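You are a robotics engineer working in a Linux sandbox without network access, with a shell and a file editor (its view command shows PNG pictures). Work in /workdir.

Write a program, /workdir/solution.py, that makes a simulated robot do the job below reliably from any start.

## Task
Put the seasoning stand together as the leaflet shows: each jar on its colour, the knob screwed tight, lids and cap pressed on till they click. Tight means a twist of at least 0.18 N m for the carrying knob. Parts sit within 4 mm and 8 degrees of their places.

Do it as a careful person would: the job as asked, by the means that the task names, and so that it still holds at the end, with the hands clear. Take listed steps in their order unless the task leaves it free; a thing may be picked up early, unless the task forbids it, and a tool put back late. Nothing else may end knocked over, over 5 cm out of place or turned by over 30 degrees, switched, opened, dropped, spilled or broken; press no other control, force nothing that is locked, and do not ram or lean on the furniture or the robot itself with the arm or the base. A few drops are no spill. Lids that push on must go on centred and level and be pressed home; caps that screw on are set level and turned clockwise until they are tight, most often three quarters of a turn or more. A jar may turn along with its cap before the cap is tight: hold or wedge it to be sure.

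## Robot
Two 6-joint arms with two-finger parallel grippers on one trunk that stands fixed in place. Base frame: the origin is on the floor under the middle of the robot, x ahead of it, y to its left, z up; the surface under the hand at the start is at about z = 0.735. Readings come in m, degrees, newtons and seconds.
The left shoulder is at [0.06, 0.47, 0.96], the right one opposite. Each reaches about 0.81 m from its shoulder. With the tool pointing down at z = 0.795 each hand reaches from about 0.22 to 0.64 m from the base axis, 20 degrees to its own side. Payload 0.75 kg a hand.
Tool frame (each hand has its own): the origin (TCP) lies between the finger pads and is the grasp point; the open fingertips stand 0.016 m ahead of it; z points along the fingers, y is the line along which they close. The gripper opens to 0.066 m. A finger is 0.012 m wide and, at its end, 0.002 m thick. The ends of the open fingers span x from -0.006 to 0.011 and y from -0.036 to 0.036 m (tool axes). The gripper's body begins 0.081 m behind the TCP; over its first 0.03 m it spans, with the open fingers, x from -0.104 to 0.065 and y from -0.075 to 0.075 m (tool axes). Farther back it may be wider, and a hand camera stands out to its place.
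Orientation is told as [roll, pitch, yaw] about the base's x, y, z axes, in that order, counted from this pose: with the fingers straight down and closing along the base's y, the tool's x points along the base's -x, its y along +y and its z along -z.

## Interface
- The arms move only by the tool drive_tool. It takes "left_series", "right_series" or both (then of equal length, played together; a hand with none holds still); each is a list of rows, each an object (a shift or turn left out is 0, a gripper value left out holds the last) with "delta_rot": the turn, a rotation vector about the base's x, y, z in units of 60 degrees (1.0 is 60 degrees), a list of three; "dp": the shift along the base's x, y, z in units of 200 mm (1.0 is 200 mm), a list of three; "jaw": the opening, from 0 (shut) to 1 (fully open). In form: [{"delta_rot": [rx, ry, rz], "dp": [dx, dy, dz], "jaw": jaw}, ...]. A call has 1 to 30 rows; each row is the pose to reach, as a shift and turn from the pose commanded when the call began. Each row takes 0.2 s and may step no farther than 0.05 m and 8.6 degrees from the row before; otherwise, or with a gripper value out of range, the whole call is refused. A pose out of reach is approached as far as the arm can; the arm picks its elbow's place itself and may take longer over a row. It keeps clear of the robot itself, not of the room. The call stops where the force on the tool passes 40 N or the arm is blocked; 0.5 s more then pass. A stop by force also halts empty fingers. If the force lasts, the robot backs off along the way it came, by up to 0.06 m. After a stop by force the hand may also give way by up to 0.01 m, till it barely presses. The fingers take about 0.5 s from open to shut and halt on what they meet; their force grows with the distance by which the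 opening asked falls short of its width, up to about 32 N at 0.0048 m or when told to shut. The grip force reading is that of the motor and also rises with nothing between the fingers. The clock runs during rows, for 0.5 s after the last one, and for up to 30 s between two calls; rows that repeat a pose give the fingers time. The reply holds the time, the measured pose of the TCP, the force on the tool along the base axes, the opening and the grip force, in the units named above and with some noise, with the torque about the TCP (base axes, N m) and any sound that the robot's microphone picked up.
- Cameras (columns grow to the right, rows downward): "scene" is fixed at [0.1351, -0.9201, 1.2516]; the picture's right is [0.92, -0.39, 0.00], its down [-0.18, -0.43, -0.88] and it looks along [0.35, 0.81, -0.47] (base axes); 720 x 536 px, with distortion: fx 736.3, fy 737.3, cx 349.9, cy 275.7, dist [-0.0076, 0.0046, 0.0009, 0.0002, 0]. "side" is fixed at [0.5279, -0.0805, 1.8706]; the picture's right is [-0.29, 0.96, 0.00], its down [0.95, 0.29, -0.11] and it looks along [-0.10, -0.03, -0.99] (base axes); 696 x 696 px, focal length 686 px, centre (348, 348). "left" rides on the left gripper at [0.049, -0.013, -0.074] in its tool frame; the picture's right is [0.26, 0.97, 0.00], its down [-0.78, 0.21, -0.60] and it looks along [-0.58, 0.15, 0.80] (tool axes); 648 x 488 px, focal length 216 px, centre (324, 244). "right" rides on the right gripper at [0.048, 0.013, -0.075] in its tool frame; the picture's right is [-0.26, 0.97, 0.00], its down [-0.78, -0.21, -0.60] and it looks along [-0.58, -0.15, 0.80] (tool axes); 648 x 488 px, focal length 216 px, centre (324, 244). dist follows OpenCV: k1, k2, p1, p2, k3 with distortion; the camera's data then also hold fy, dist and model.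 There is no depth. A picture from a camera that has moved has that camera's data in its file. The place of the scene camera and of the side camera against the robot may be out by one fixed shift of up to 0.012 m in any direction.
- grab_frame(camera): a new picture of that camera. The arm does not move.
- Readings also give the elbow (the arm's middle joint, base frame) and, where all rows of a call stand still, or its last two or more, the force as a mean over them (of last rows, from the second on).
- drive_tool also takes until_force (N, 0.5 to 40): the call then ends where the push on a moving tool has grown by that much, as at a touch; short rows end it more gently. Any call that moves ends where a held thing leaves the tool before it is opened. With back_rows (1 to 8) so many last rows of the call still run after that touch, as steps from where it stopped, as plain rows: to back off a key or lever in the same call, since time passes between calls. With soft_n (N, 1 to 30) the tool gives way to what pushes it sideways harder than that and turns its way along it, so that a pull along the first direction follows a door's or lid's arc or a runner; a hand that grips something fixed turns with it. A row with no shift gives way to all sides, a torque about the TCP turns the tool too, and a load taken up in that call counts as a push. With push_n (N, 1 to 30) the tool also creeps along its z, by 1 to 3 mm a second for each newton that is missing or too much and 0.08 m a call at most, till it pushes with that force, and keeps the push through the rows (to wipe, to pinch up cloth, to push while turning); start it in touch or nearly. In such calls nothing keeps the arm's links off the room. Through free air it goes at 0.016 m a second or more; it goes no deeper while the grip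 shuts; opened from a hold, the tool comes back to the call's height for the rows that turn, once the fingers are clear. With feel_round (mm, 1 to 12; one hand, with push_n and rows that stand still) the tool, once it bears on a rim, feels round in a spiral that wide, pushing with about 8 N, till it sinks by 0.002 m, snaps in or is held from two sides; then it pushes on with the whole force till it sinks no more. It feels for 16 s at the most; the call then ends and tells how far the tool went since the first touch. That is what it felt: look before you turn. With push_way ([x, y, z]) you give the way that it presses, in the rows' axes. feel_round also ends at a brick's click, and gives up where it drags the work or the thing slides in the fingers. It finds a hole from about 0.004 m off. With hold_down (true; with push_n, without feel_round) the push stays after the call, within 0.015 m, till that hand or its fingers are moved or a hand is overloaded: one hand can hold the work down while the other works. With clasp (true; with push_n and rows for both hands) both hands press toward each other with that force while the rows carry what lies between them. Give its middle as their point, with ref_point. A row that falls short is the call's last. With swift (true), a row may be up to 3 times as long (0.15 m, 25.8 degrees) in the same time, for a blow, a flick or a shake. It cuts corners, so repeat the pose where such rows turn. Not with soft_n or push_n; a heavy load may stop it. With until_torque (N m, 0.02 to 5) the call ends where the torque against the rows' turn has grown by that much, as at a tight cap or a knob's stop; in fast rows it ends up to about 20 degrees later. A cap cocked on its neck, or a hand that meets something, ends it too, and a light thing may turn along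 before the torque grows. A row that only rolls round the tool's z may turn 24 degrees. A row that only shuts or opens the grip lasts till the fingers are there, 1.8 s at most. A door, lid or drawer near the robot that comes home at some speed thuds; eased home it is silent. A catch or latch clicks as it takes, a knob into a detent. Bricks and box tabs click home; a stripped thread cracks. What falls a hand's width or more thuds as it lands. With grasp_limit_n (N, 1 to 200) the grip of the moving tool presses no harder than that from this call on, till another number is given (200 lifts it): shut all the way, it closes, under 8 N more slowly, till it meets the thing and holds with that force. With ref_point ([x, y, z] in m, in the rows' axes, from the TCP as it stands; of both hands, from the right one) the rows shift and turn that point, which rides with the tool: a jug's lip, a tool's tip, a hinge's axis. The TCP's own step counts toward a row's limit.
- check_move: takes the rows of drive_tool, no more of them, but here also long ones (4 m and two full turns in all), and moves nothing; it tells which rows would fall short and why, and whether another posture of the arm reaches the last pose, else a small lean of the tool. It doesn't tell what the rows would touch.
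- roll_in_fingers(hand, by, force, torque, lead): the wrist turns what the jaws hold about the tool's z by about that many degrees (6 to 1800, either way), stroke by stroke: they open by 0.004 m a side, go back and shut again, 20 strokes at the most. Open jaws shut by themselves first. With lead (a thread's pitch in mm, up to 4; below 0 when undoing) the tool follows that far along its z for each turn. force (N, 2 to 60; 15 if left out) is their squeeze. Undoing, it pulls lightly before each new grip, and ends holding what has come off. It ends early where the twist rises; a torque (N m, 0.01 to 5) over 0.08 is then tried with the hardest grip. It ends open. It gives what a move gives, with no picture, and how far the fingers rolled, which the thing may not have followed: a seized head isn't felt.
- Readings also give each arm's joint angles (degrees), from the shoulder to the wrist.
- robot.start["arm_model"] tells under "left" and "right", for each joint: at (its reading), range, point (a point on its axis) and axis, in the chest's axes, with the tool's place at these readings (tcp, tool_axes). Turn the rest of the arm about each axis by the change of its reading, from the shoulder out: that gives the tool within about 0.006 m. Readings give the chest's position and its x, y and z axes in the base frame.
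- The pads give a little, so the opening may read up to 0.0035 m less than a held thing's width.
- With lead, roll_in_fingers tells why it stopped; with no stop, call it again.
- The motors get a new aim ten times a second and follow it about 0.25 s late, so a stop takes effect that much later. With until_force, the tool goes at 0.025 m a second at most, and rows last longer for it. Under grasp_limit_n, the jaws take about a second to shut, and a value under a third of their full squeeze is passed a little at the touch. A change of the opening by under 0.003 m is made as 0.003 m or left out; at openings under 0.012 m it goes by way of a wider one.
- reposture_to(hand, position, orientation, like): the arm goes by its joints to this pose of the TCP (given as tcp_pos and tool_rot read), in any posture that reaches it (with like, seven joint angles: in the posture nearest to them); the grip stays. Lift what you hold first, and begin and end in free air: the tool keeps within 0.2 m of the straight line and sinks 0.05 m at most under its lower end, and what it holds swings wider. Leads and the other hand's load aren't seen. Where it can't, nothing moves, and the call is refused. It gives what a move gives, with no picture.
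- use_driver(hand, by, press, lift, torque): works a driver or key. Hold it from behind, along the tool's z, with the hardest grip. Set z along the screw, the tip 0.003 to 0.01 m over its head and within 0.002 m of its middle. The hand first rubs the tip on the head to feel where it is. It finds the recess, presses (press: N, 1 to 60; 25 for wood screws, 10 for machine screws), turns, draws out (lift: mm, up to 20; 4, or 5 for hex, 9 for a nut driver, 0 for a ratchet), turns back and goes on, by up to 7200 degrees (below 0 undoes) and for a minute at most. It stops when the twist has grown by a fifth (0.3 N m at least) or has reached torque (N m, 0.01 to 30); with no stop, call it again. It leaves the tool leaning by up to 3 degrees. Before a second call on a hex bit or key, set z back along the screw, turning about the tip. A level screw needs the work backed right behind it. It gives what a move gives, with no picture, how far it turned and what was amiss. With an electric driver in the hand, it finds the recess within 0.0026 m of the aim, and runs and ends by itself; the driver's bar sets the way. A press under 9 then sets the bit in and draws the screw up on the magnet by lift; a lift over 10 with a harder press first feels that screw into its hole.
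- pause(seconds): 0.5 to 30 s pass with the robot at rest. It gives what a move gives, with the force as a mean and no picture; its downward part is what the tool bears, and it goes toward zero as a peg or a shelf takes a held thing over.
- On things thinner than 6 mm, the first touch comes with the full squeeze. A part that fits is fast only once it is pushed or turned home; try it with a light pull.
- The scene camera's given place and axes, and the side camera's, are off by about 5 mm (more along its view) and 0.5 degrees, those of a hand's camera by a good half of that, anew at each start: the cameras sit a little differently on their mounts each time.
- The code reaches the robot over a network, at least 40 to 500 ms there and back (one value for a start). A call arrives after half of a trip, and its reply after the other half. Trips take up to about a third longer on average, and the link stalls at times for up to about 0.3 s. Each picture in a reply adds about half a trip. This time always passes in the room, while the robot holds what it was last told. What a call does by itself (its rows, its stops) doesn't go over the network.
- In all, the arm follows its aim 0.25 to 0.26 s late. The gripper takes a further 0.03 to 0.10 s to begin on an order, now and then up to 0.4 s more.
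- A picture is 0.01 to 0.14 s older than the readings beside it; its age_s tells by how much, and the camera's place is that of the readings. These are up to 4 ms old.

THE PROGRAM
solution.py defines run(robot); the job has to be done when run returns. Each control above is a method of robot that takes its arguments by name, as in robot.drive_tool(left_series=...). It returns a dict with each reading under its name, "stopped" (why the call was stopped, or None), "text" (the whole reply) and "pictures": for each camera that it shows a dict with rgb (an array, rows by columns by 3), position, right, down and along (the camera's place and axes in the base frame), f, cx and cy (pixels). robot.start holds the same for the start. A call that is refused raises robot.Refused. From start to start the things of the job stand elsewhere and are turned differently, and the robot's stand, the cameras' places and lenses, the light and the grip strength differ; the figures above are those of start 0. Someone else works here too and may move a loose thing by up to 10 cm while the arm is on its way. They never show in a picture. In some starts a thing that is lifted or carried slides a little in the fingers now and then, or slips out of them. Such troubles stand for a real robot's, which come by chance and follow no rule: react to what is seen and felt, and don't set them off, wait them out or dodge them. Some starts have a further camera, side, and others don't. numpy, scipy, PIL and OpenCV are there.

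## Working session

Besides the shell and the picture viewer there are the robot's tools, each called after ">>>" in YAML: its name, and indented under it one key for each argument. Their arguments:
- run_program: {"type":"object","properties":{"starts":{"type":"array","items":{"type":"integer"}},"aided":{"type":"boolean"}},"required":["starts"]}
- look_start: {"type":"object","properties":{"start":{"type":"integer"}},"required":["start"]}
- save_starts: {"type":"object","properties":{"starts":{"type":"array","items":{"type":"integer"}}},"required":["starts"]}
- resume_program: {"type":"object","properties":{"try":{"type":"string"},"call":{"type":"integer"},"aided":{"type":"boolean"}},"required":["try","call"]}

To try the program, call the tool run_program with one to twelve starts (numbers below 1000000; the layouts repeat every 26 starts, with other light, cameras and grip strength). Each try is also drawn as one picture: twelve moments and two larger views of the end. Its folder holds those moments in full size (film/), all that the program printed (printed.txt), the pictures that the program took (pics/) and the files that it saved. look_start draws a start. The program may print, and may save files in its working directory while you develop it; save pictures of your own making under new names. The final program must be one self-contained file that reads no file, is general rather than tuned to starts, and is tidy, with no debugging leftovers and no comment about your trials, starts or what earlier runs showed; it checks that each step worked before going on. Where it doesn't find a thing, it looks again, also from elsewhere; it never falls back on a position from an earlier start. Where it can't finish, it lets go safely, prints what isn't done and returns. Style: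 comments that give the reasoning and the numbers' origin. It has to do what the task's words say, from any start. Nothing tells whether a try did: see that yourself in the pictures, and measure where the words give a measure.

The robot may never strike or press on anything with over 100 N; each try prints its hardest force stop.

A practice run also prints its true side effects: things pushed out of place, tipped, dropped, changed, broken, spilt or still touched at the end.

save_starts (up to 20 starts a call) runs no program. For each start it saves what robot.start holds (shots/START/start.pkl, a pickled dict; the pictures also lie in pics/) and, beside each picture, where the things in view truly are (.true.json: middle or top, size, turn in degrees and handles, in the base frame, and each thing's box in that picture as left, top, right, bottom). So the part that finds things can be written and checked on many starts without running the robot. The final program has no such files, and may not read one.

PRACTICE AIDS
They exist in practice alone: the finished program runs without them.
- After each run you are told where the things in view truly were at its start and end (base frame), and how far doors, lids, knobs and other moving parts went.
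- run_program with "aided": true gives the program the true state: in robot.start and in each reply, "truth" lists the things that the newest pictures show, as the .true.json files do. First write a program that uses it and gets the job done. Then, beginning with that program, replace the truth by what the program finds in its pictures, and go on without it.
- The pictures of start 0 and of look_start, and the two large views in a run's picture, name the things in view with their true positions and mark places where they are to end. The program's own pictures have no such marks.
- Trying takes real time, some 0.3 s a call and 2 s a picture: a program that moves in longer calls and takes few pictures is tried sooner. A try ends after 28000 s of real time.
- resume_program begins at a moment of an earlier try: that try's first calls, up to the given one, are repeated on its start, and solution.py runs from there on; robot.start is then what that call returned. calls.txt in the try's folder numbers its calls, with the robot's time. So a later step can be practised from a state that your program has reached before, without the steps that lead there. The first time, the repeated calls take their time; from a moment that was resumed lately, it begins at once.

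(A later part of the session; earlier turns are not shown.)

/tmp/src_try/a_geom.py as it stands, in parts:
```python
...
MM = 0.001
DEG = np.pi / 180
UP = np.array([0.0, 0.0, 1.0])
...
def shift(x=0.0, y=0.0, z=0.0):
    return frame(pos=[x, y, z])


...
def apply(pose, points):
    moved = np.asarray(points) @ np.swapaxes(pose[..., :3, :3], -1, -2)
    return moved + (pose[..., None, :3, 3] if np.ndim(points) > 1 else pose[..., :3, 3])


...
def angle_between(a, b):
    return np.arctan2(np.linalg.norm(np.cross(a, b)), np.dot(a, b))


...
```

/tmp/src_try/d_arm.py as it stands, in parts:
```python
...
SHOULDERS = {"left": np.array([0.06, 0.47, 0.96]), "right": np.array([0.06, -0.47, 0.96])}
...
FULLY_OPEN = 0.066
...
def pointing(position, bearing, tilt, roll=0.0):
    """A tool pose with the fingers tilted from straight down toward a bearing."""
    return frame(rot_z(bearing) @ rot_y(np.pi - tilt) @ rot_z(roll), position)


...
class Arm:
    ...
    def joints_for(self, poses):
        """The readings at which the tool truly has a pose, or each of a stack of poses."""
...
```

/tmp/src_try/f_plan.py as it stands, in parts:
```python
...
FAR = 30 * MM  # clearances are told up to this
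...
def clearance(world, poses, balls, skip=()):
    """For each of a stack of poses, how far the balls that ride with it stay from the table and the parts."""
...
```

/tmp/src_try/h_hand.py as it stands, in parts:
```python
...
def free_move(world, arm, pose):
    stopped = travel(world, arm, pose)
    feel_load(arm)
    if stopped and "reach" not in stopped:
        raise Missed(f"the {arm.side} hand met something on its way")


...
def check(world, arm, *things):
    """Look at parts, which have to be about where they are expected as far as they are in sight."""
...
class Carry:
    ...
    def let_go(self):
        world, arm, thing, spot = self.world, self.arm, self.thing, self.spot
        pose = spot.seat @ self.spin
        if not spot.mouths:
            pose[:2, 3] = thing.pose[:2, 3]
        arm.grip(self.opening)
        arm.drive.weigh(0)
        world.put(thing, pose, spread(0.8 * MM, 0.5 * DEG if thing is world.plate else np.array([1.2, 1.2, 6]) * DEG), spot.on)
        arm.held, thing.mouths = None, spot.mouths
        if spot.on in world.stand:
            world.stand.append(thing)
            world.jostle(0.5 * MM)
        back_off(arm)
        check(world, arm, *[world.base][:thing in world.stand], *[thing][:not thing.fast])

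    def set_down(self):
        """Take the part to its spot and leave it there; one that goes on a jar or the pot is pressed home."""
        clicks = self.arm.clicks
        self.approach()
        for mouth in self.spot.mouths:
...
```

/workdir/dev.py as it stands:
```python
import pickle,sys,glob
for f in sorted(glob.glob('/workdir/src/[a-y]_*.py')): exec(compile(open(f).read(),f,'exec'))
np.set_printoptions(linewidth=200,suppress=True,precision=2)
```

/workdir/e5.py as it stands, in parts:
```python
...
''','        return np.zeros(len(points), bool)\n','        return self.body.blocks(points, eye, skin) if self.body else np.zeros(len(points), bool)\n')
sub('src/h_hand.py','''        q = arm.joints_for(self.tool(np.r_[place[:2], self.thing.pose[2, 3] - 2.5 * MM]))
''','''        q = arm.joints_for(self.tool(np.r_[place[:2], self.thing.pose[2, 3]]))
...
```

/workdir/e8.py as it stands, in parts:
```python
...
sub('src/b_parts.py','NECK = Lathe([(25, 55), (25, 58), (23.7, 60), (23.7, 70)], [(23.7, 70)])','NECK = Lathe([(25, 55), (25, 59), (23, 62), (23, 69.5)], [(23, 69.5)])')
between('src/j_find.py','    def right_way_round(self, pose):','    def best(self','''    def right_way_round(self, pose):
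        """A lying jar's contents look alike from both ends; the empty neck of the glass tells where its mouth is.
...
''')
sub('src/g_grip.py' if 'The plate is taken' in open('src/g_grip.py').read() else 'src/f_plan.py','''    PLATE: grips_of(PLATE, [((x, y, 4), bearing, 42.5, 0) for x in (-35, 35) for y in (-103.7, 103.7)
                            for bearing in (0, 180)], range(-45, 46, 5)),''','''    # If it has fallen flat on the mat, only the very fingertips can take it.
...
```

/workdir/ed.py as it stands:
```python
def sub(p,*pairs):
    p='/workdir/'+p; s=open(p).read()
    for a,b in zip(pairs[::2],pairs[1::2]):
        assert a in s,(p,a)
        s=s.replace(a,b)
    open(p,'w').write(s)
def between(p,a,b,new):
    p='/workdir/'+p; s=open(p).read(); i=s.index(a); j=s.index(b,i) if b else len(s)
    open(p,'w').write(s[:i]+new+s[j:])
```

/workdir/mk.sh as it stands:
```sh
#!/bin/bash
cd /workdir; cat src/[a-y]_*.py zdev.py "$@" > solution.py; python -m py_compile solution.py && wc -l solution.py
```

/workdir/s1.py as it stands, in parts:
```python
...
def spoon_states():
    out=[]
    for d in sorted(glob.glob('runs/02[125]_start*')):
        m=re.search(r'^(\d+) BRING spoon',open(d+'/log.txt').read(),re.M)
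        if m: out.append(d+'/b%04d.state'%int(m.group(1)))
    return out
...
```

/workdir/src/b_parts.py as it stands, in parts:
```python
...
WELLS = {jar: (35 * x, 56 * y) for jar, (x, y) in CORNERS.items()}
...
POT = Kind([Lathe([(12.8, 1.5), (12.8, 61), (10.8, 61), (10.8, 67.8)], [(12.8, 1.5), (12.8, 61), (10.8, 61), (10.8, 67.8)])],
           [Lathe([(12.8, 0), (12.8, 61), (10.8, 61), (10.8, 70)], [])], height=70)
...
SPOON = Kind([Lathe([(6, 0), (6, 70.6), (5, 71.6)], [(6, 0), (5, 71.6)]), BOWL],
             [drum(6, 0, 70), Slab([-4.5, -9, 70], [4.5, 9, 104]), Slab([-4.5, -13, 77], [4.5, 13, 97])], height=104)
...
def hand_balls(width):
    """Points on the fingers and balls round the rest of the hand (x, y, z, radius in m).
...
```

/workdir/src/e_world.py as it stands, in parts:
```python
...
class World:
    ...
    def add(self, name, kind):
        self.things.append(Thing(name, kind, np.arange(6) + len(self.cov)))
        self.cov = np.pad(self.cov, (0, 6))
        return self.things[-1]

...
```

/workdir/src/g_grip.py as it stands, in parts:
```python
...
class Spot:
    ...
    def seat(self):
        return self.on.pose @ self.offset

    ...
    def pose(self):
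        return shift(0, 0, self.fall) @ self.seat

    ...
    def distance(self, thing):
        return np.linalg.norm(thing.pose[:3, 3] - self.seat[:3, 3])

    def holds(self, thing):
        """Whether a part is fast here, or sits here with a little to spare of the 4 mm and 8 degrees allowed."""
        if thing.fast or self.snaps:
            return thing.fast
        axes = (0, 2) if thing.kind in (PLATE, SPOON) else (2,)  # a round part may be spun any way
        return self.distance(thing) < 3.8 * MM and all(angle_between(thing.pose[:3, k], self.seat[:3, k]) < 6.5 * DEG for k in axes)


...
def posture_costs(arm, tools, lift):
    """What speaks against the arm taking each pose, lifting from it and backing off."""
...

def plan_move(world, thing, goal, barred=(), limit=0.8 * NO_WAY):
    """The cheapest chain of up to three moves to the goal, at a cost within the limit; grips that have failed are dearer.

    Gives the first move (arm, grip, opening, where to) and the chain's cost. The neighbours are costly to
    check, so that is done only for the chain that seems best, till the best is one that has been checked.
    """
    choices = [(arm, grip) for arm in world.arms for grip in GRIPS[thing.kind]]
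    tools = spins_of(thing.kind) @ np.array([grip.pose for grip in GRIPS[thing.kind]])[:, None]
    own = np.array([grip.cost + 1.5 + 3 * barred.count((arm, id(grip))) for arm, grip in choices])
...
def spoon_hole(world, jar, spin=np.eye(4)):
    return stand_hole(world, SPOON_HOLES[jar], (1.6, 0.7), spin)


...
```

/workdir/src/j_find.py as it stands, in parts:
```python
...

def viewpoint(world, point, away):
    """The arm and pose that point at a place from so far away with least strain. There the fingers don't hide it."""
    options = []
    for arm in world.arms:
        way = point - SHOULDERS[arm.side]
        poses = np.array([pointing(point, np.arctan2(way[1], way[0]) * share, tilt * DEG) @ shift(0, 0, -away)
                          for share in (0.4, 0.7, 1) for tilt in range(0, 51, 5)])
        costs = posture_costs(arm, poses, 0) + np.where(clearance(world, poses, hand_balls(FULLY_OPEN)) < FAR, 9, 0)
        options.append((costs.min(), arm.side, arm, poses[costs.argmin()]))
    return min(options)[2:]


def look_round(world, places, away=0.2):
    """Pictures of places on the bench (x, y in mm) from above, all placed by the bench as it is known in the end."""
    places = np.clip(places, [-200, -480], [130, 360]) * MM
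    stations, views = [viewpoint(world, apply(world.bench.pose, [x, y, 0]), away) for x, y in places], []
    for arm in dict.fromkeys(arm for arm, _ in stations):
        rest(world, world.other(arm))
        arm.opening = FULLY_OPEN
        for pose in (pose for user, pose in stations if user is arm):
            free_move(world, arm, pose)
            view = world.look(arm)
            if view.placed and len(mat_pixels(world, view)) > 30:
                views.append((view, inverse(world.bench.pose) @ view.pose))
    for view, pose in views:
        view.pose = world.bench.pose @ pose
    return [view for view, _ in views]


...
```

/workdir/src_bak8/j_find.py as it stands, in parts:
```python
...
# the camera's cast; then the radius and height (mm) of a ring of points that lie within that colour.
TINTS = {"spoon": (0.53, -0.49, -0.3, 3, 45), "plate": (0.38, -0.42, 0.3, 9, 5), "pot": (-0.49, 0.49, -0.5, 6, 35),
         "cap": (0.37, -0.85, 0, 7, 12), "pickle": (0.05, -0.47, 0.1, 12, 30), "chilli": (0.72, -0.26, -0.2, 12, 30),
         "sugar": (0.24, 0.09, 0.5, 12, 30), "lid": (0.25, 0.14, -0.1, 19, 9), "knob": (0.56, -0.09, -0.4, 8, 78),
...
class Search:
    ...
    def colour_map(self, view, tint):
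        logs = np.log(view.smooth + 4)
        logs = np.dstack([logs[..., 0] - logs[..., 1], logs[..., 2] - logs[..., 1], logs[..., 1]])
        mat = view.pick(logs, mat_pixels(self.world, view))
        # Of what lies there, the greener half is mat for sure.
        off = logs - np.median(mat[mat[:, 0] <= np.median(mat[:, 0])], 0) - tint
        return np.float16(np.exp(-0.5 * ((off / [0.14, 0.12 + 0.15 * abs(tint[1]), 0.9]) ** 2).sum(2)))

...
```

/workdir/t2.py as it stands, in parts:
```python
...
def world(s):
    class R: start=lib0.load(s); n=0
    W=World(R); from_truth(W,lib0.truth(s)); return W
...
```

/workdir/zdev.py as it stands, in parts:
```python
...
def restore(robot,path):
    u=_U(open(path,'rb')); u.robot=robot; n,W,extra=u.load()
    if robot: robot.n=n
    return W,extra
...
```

```bash
cd /workdir; export OMP_NUM_THREADS=1 OPENBLAS_NUM_THREADS=1; pkill -f f6.py; cp src_bak8/j_find.py src/j_find.py; cat > e1.py <<'E'
from ed import *
sub('src/j_find.py','"pot": (-0.49, 0.49, -0.5, 6, 35)','"pot": (-0.35, 0.46, -0.4, 6, 55)',
'"chilli": (0.72, -0.26, -0.2, 12, 30)','"chilli": (0.71, -0.22, -0.2, 12, 30)',
'''        return np.float16(np.exp(-0.5 * ((off / [0.14, 0.12 + 0.15 * abs(tint[1]), 0.9]) ** 2).sum(2)))''',
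'''        # The wooden table throws an orange light, which pales the pot's blue; but nothing else is blue at all.
        widths = [0.3 if self.kind is POT else 0.14, 0.12 + 0.15 * abs(tint[1]), 0.9]
        return np.float16(np.exp(-0.5 * ((off / widths) ** 2).sum(2)))''')
between('src/j_find.py','def viewpoint(','def look_round(','')
sub('src/g_grip.py','''def plan_move(''','''def viewpoint(world, arms, point, away, least_tilt=0):
    """The arm and pose that point at a place from so far away with least strain. There the fingers don't hide it."""
    options = []
    for arm in arms:
        way = point - SHOULDERS[arm.side]
        poses = np.array([pointing(point, np.arctan2(way[1], way[0]) * share, tilt * DEG) @ shift(0, 0, -away)
                          for share in (0.4, 0.7, 1) for tilt in range(least_tilt, 51, 5)])
        costs = posture_costs(arm, poses, 0) + np.where(clearance(world, poses, hand_balls(FULLY_OPEN)) < FAR, 9, 0)
        options.append((costs.min(), arm.side, arm, poses[costs.argmin()]))
    return min(options)[2:]


def plan_move(''')
sub('src/j_find.py','viewpoint(world, apply(','viewpoint(world, world.arms, apply(')
sub('src/h_hand.py','''*[thing][:not thing.fast])
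''','''*[thing][:not thing.fast])
        if thing.kind is SPOON:  # so far it has been seen along its axis, which doesn't tell whether it has gone home
            arm.opening = FULLY_OPEN
            free_move(world, arm, viewpoint(world, [arm], thing.middle + 25 * MM * UP, 0.1, 35)[1])
            check(world, arm, *[world.base][:thing in world.stand], thing)
''')
sub('src/g_grip.py','''        return self.distance(thing) < 3.8 * MM and all(angle_between(thing.pose[:3, k], self.seat[:3, k]) < 6.5 * DEG for k in axes)''',
'''        askew = max(angle_between(thing.pose[:3, k], self.seat[:3, k]) for k in axes)
        return self.distance(thing) < 3.8 * MM and askew < 6.5 * DEG''')
E
python e1.py; awk 'length>130' src/*.py; python u10.py runs/026_start214/drop880.state runs/026_start214/drop888.state | grep -v tint; cat s1.py; ls runs/026_start2{07,14}/*.state | head -60 | tr '\n' ' '
```

```text
runs/026_start214/drop880.state 0.4934747964912278 [-0.41 -2.74  0.22] [0.   0.01 1.  ]
 colour [0.69 0.68 0.75 0.74] w [0.95 1.   0.96 0.89] outline [0.54 0.5  0.58 0.57]
runs/026_start214/drop888.state 0.44964230530069754 [-0.41 -2.57  0.44] [ 0.01 -0.02  1.  ]
 colour [0.73 0.64 0.63] w [1. 1. 1.] outline [0.52 0.54 0.53]
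from dev import *
import dev,time,re,os
exec(open('/workdir/zdev.py').read(),dev.__dict__); dev.World.look=dev._look
from dev import *
def spoon_states():
    out=[]
    for d in sorted(glob.glob('runs/02[125]_start*')):
        m=re.search(r'^(\d+) BRING spoon',open(d+'/log.txt').read(),re.M)
        if m: out.append(d+'/b%04d.state'%int(m.group(1)))
    return out
def dry(f,verbose=False):
    W,names=restore(None,f); steps=[s for s in leaflet(W) if s.text.startswith('spoon')]; done=[]; txt=[]
    for _,parts,goal in steps:
        for k in range(4):
            moves={t:plan_move(W,t,goal) for t in parts if t not in done}; t=min(moves,key=lambda t:moves[t].cost); m=moves[t]
            if m.arm is None: txt.append('NONE'); done.append(t); t.place=goal.seat; break
            T=t.pose@m.tool; sk=np.arctan2(m.grip.pose[0,1],m.grip.pose[1,1])
            where='G' if m.to is goal else 'pot' if m.to.on is W.base and m.to.seat[2,2]<0.99 else 'own%s'%(m.to.offset[:2,3]/MM).round() if m.to.on is W.base else 'c%d'%round((m.to.offset[1,3]/MM-194.7)/60)
            txt.append('%s%s p%d k%d>%s %.1f'%(t.name[-1],m.arm.side[0].upper(),round(np.arccos(-m.grip.pose[2,2])/DEG),round((np.arctan2(m.grip.pose[1,1],m.grip.pose[0,1])/DEG+90)%180-90),where,m.cost))
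            t.place=m.to.seat; t.mouths=m.to.mouths
            if m.to is goal: done.append(t); W.stand.append(t); break
    return (W.bench.pose[:2,3]/MM).round(),txt
if __name__=='__main__':
    for f in spoon_states()[int(sys.argv[1])::int(sys.argv[2])]:
        t0=time.time(); b,txt=dry(f); print(f[5:17],b,' | '.join(txt),'%.0fs'%(time.time()-t0),flush=True)
runs/026_start207/b0030.state runs/026_start207/b0050.state runs/026_start207/b0068.state runs/026_start207/b0091.state runs/026_start207/b0112.state runs/026_start207/b0316.state runs/026_start207/b0371.state runs/026_start207/b0421.state runs/026_start207/b0444.state runs/026_start207/b0478.state runs/026_start207/b0526.state runs/026_start207/b0550.state runs/026_start207/b0585.state runs/026_start207/b0611.state runs/026_start207/b0690.state runs/026_start207/b0755.state runs/026_start207/b0785.state runs/026_start207/b0831.state runs/026_start207/b0866.state runs/026_start214/b0037.state runs/026_start214/b0054.state runs/026_start214/b0075.state runs/026_start214/b0106.state runs/026_start214/b0137.state runs/026_start214/b0326.state runs/026_start214/b0378.state runs/026_start214/b0426.state runs/026_start214/b0464.state runs/026_start214/b0502.state runs/026_start214/b0540.state runs/026_start214/b0573.state runs/026_start214/b0597.state runs/026_start214/b0623.state runs/026_start214/b0691.state runs/026_start214/b0780.state runs/026_start214/b0827.state runs/026_start214/b0868.state runs/026_start214/drop880.state runs/026_start214/drop888.state 
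```

```bash
cd /workdir; export OMP_NUM_THREADS=1 OPENBLAS_NUM_THREADS=1; cat > w3.py <<'E'
from s1 import *
seen=set()
for f in spoon_states():
    W,names=restore(None,f); key=tuple((W.bench.pose[:2,3]/0.05-[0.64,-0.12]).round())
    if key in seen: continue
    seen.add(key); print(f,W.bench.pose[:2,3])
    for j in WELLS:
        p=apply(spoon_hole(W,j).seat,SPOON.middle)+25*MM*UP
        for a in W.arms:
            _,P=viewpoint(W,[a],p,0.1,35); eye=(P@a.mount)[:3,3]-p
            print('  ',j,a.side,'cost %.1f'%posture_costs(a,P[None],0)[0],'q',(a.joints_for(P)/DEG).round(),'angle %d'%(angle_between(eye,UP)/DEG),'clear',clearance(W,P[None],hand_balls(FULLY_OPEN))/MM)
E
python w3.py
```

```text
runs/021_start131/b0584.state [ 0.5 -0.1]
   sugar jar left cost 0.7 q [-59.  45.  59.  -0.  36.  -1.] angle 55 clear [30.]
   sugar jar right cost 0.8 q [ 40.   3. 124.  -2.  17.   0.] angle 50 clear [30.]
   chilli jar left cost 0.6 q [-47.  15. 106.   0.  23.  -2.] angle 50 clear [30.]
   chilli jar right cost 0.5 q [55. 29. 83. -2. 31.  1.] angle 50 clear [30.]
   pickle jar left cost 3.7 q [-66.  65.  27.  41.  56. -60.] angle 65 clear [30.]
   pickle jar right cost 0.6 q [ 35.  12. 111.  -2.  21.   1.] angle 50 clear [30.]
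   peanut jar left cost 0.5 q [-42.  24.  93.  -0.  28.  -1.] angle 50 clear [30.]
   peanut jar right cost 0.8 q [ 59.  44.  56. -29.  52.  50.] angle 50 clear [30.]
runs/021_start140/b0690.state [ 0.5 -0. ]
   sugar jar left cost 0.6 q [-59.  40.  64.   4.  41.  -0.] angle 50 clear [30.]
   sugar jar right cost 0.7 q [ 42.   6. 119.   1.  19.   3.] angle 50 clear [30.]
   chilli jar left cost 0.6 q [-47.  10. 114.   5.  21.  -0.] angle 50 clear [30.]
   chilli jar right cost 0.5 q [56. 34. 75.  1. 36.  3.] angle 50 clear [30.]
   pickle jar left cost 0.9 q [-55.  51.  44.   4.  50.  -0.] angle 50 clear [30.]
   pickle jar right cost 0.6 q [ 38.  15. 107.   1.  23.   3.] angle 50 clear [30.]
   peanut jar left cost 0.6 q [-42.  18. 102.   5.  25.  -0.] angle 50 clear [30.]
   peanut jar right cost 0.6 q [51. 43. 58.  1. 43.  3.] angle 50 clear [30.]
runs/021_start149/b0547.state [ 0.5 -0.1]
   sugar jar left cost 1.4 q [-66.  54.  49.  32.  36. -48.] angle 65 clear [30.]
   sugar jar right cost 0.7 q [ 33.  -1. 129.   1.  18.  -0.] angle 51 clear [30.]
   chilli jar left cost 0.5 q [-49.  22.  96.  -3.  28.  -1.] angle 50 clear [30.]
   chilli jar right cost 0.5 q [50. 23. 94.  1. 29.  0.] angle 51 clear [30.]
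   pickle jar left cost 2.0 q [-55.  61.  33.  -3.  36.  -1.] angle 65 clear [3.7]
   pickle jar right cost 0.6 q [ 29.   9. 116.   1.  21.  -0.] angle 51 clear [30.]
   peanut jar left cost 0.5 q [-44.  30.  82.  -3.  34.  -1.] angle 50 clear [30.]
   peanut jar right cost 0.7 q [ 55.  36.  72. -28.  47.  52.] angle 51 clear [30.]
runs/022_start158/b0669.state [0.5 0. ]
   sugar jar left cost 0.5 q [-54.  30.  83.  -1.  33.  -1.] angle 51 clear [30.]
   sugar jar right cost 0.6 q [ 48.  14. 108.  -2.  21.   2.] angle 50 clear [30.]
   chilli jar left cost 0.7 q [-38.   4. 123.  -1.  19.  -1.] angle 51 clear [30.]
   chilli jar right cost 0.7 q [60. 43. 61. -2. 34.  2.] angle 55 clear [30.]
   pickle jar left cost 0.8 q [-58.  45.  54.  25.  55. -50.] angle 51 clear [30.]
   pickle jar right cost 0.5 q [43. 21. 96. -2. 26.  2.] angle 50 clear [30.]
   peanut jar left cost 0.6 q [-34.  13. 110.  -1.  22.  -1.] angle 51 clear [30.]
   peanut jar right cost 0.9 q [55. 49. 54. -2. 30.  2.] angle 60 clear [13.1]
runs/022_start163/b0592.state [0.5 0.1]
   sugar jar left cost 0.5 q [-47.  18. 102.  -2.  26.  -1.] angle 51 clear [30.]
   sugar jar right cost 0.5 q [53. 26. 88.  1. 29.  1.] angle 51 clear [30.]
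   chilli jar left cost 0.8 q [-28.  -4. 133.  -3.  17.  -0.] angle 51 clear [30.]
   chilli jar right cost 1.6 q [62. 59. 39.  0. 31.  1.] angle 66 clear [22.2]
   pickle jar left cost 0.7 q [-52.  30.  81.  28.  43. -54.] angle 51 clear [30.]
   pickle jar right cost 0.5 q [48. 35. 74.  1. 35.  1.] angle 51 clear [30.]
   peanut jar left cost 0.6 q [-24.   6. 120.  -3.  20.  -1.] angle 51 clear [30.]
   peanut jar right cost 184.3 q [58. 69. 12.  0. 63.  1.] angle 51 clear [30.]
runs/022_start169/b0571.state [ 0.5 -0.1]
   sugar jar left cost 1.5 q [-57.  58.  40.  -0.  33.   1.] angle 65 clear [30.]
   sugar jar right cost 0.6 q [ 32.   5. 120. -14.  22.  29.] angle 51 clear [30.]
   chilli jar left cost 0.5 q [-47.  29.  84.  -0.  33.   1.] angle 50 clear [30.]
   chilli jar right cost 0.5 q [45. 28. 86.  7. 32. -1.] angle 51 clear [30.]
   pickle jar left cost 188.6 q [-53.  69.  11.  -0.  66.   1.] angle 50 clear [30.]
   pickle jar right cost 0.6 q [ 27.  15. 106.  -8.  26.  21.] angle 51 clear [30.]
   peanut jar left cost 0.5 q [-43.  39.  66.  -0.  41.   1.] angle 50 clear [30.]
   peanut jar right cost 0.7 q [ 48.  42.  61. -18.  50.  43.] angle 51 clear [30.]
```

```bash
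cd /workdir; export OMP_NUM_THREADS=1 OPENBLAS_NUM_THREADS=1; python - <<'E'
from ed import *
sub('src/g_grip.py','np.where(clearance(world, poses, hand_balls(FULLY_OPEN)) < FAR, 9, 0)','NO_WAY * (1 - clearance(world, poses, hand_balls(FULLY_OPEN)) / FAR)')
E
python w3.py | awk '$5>1.5'; ./mk.sh zlog.py
```

```text
   pickle jar left cost 3.7 q [-66.  65.  27.  41.  56. -60.] angle 65 clear [30.]
runs/021_start140/b0690.state [ 0.5 -0. ]
   pickle jar left cost 2.0 q [-55.  61.  33.  -3.  36.  -1.] angle 65 clear [3.7]
   peanut jar right cost 2.2 q [ 67.  60.  35. -44.  51.  63.] angle 65 clear [27.1]
   chilli jar right cost 1.6 q [62. 59. 39.  0. 31.  1.] angle 66 clear [22.2]
   peanut jar right cost 184.3 q [58. 69. 12.  0. 63.  1.] angle 51 clear [30.]
   pickle jar left cost 188.6 q [-53.  69.  11.  -0.  66.   1.] angle 50 clear [30.]
2391 solution.py
```

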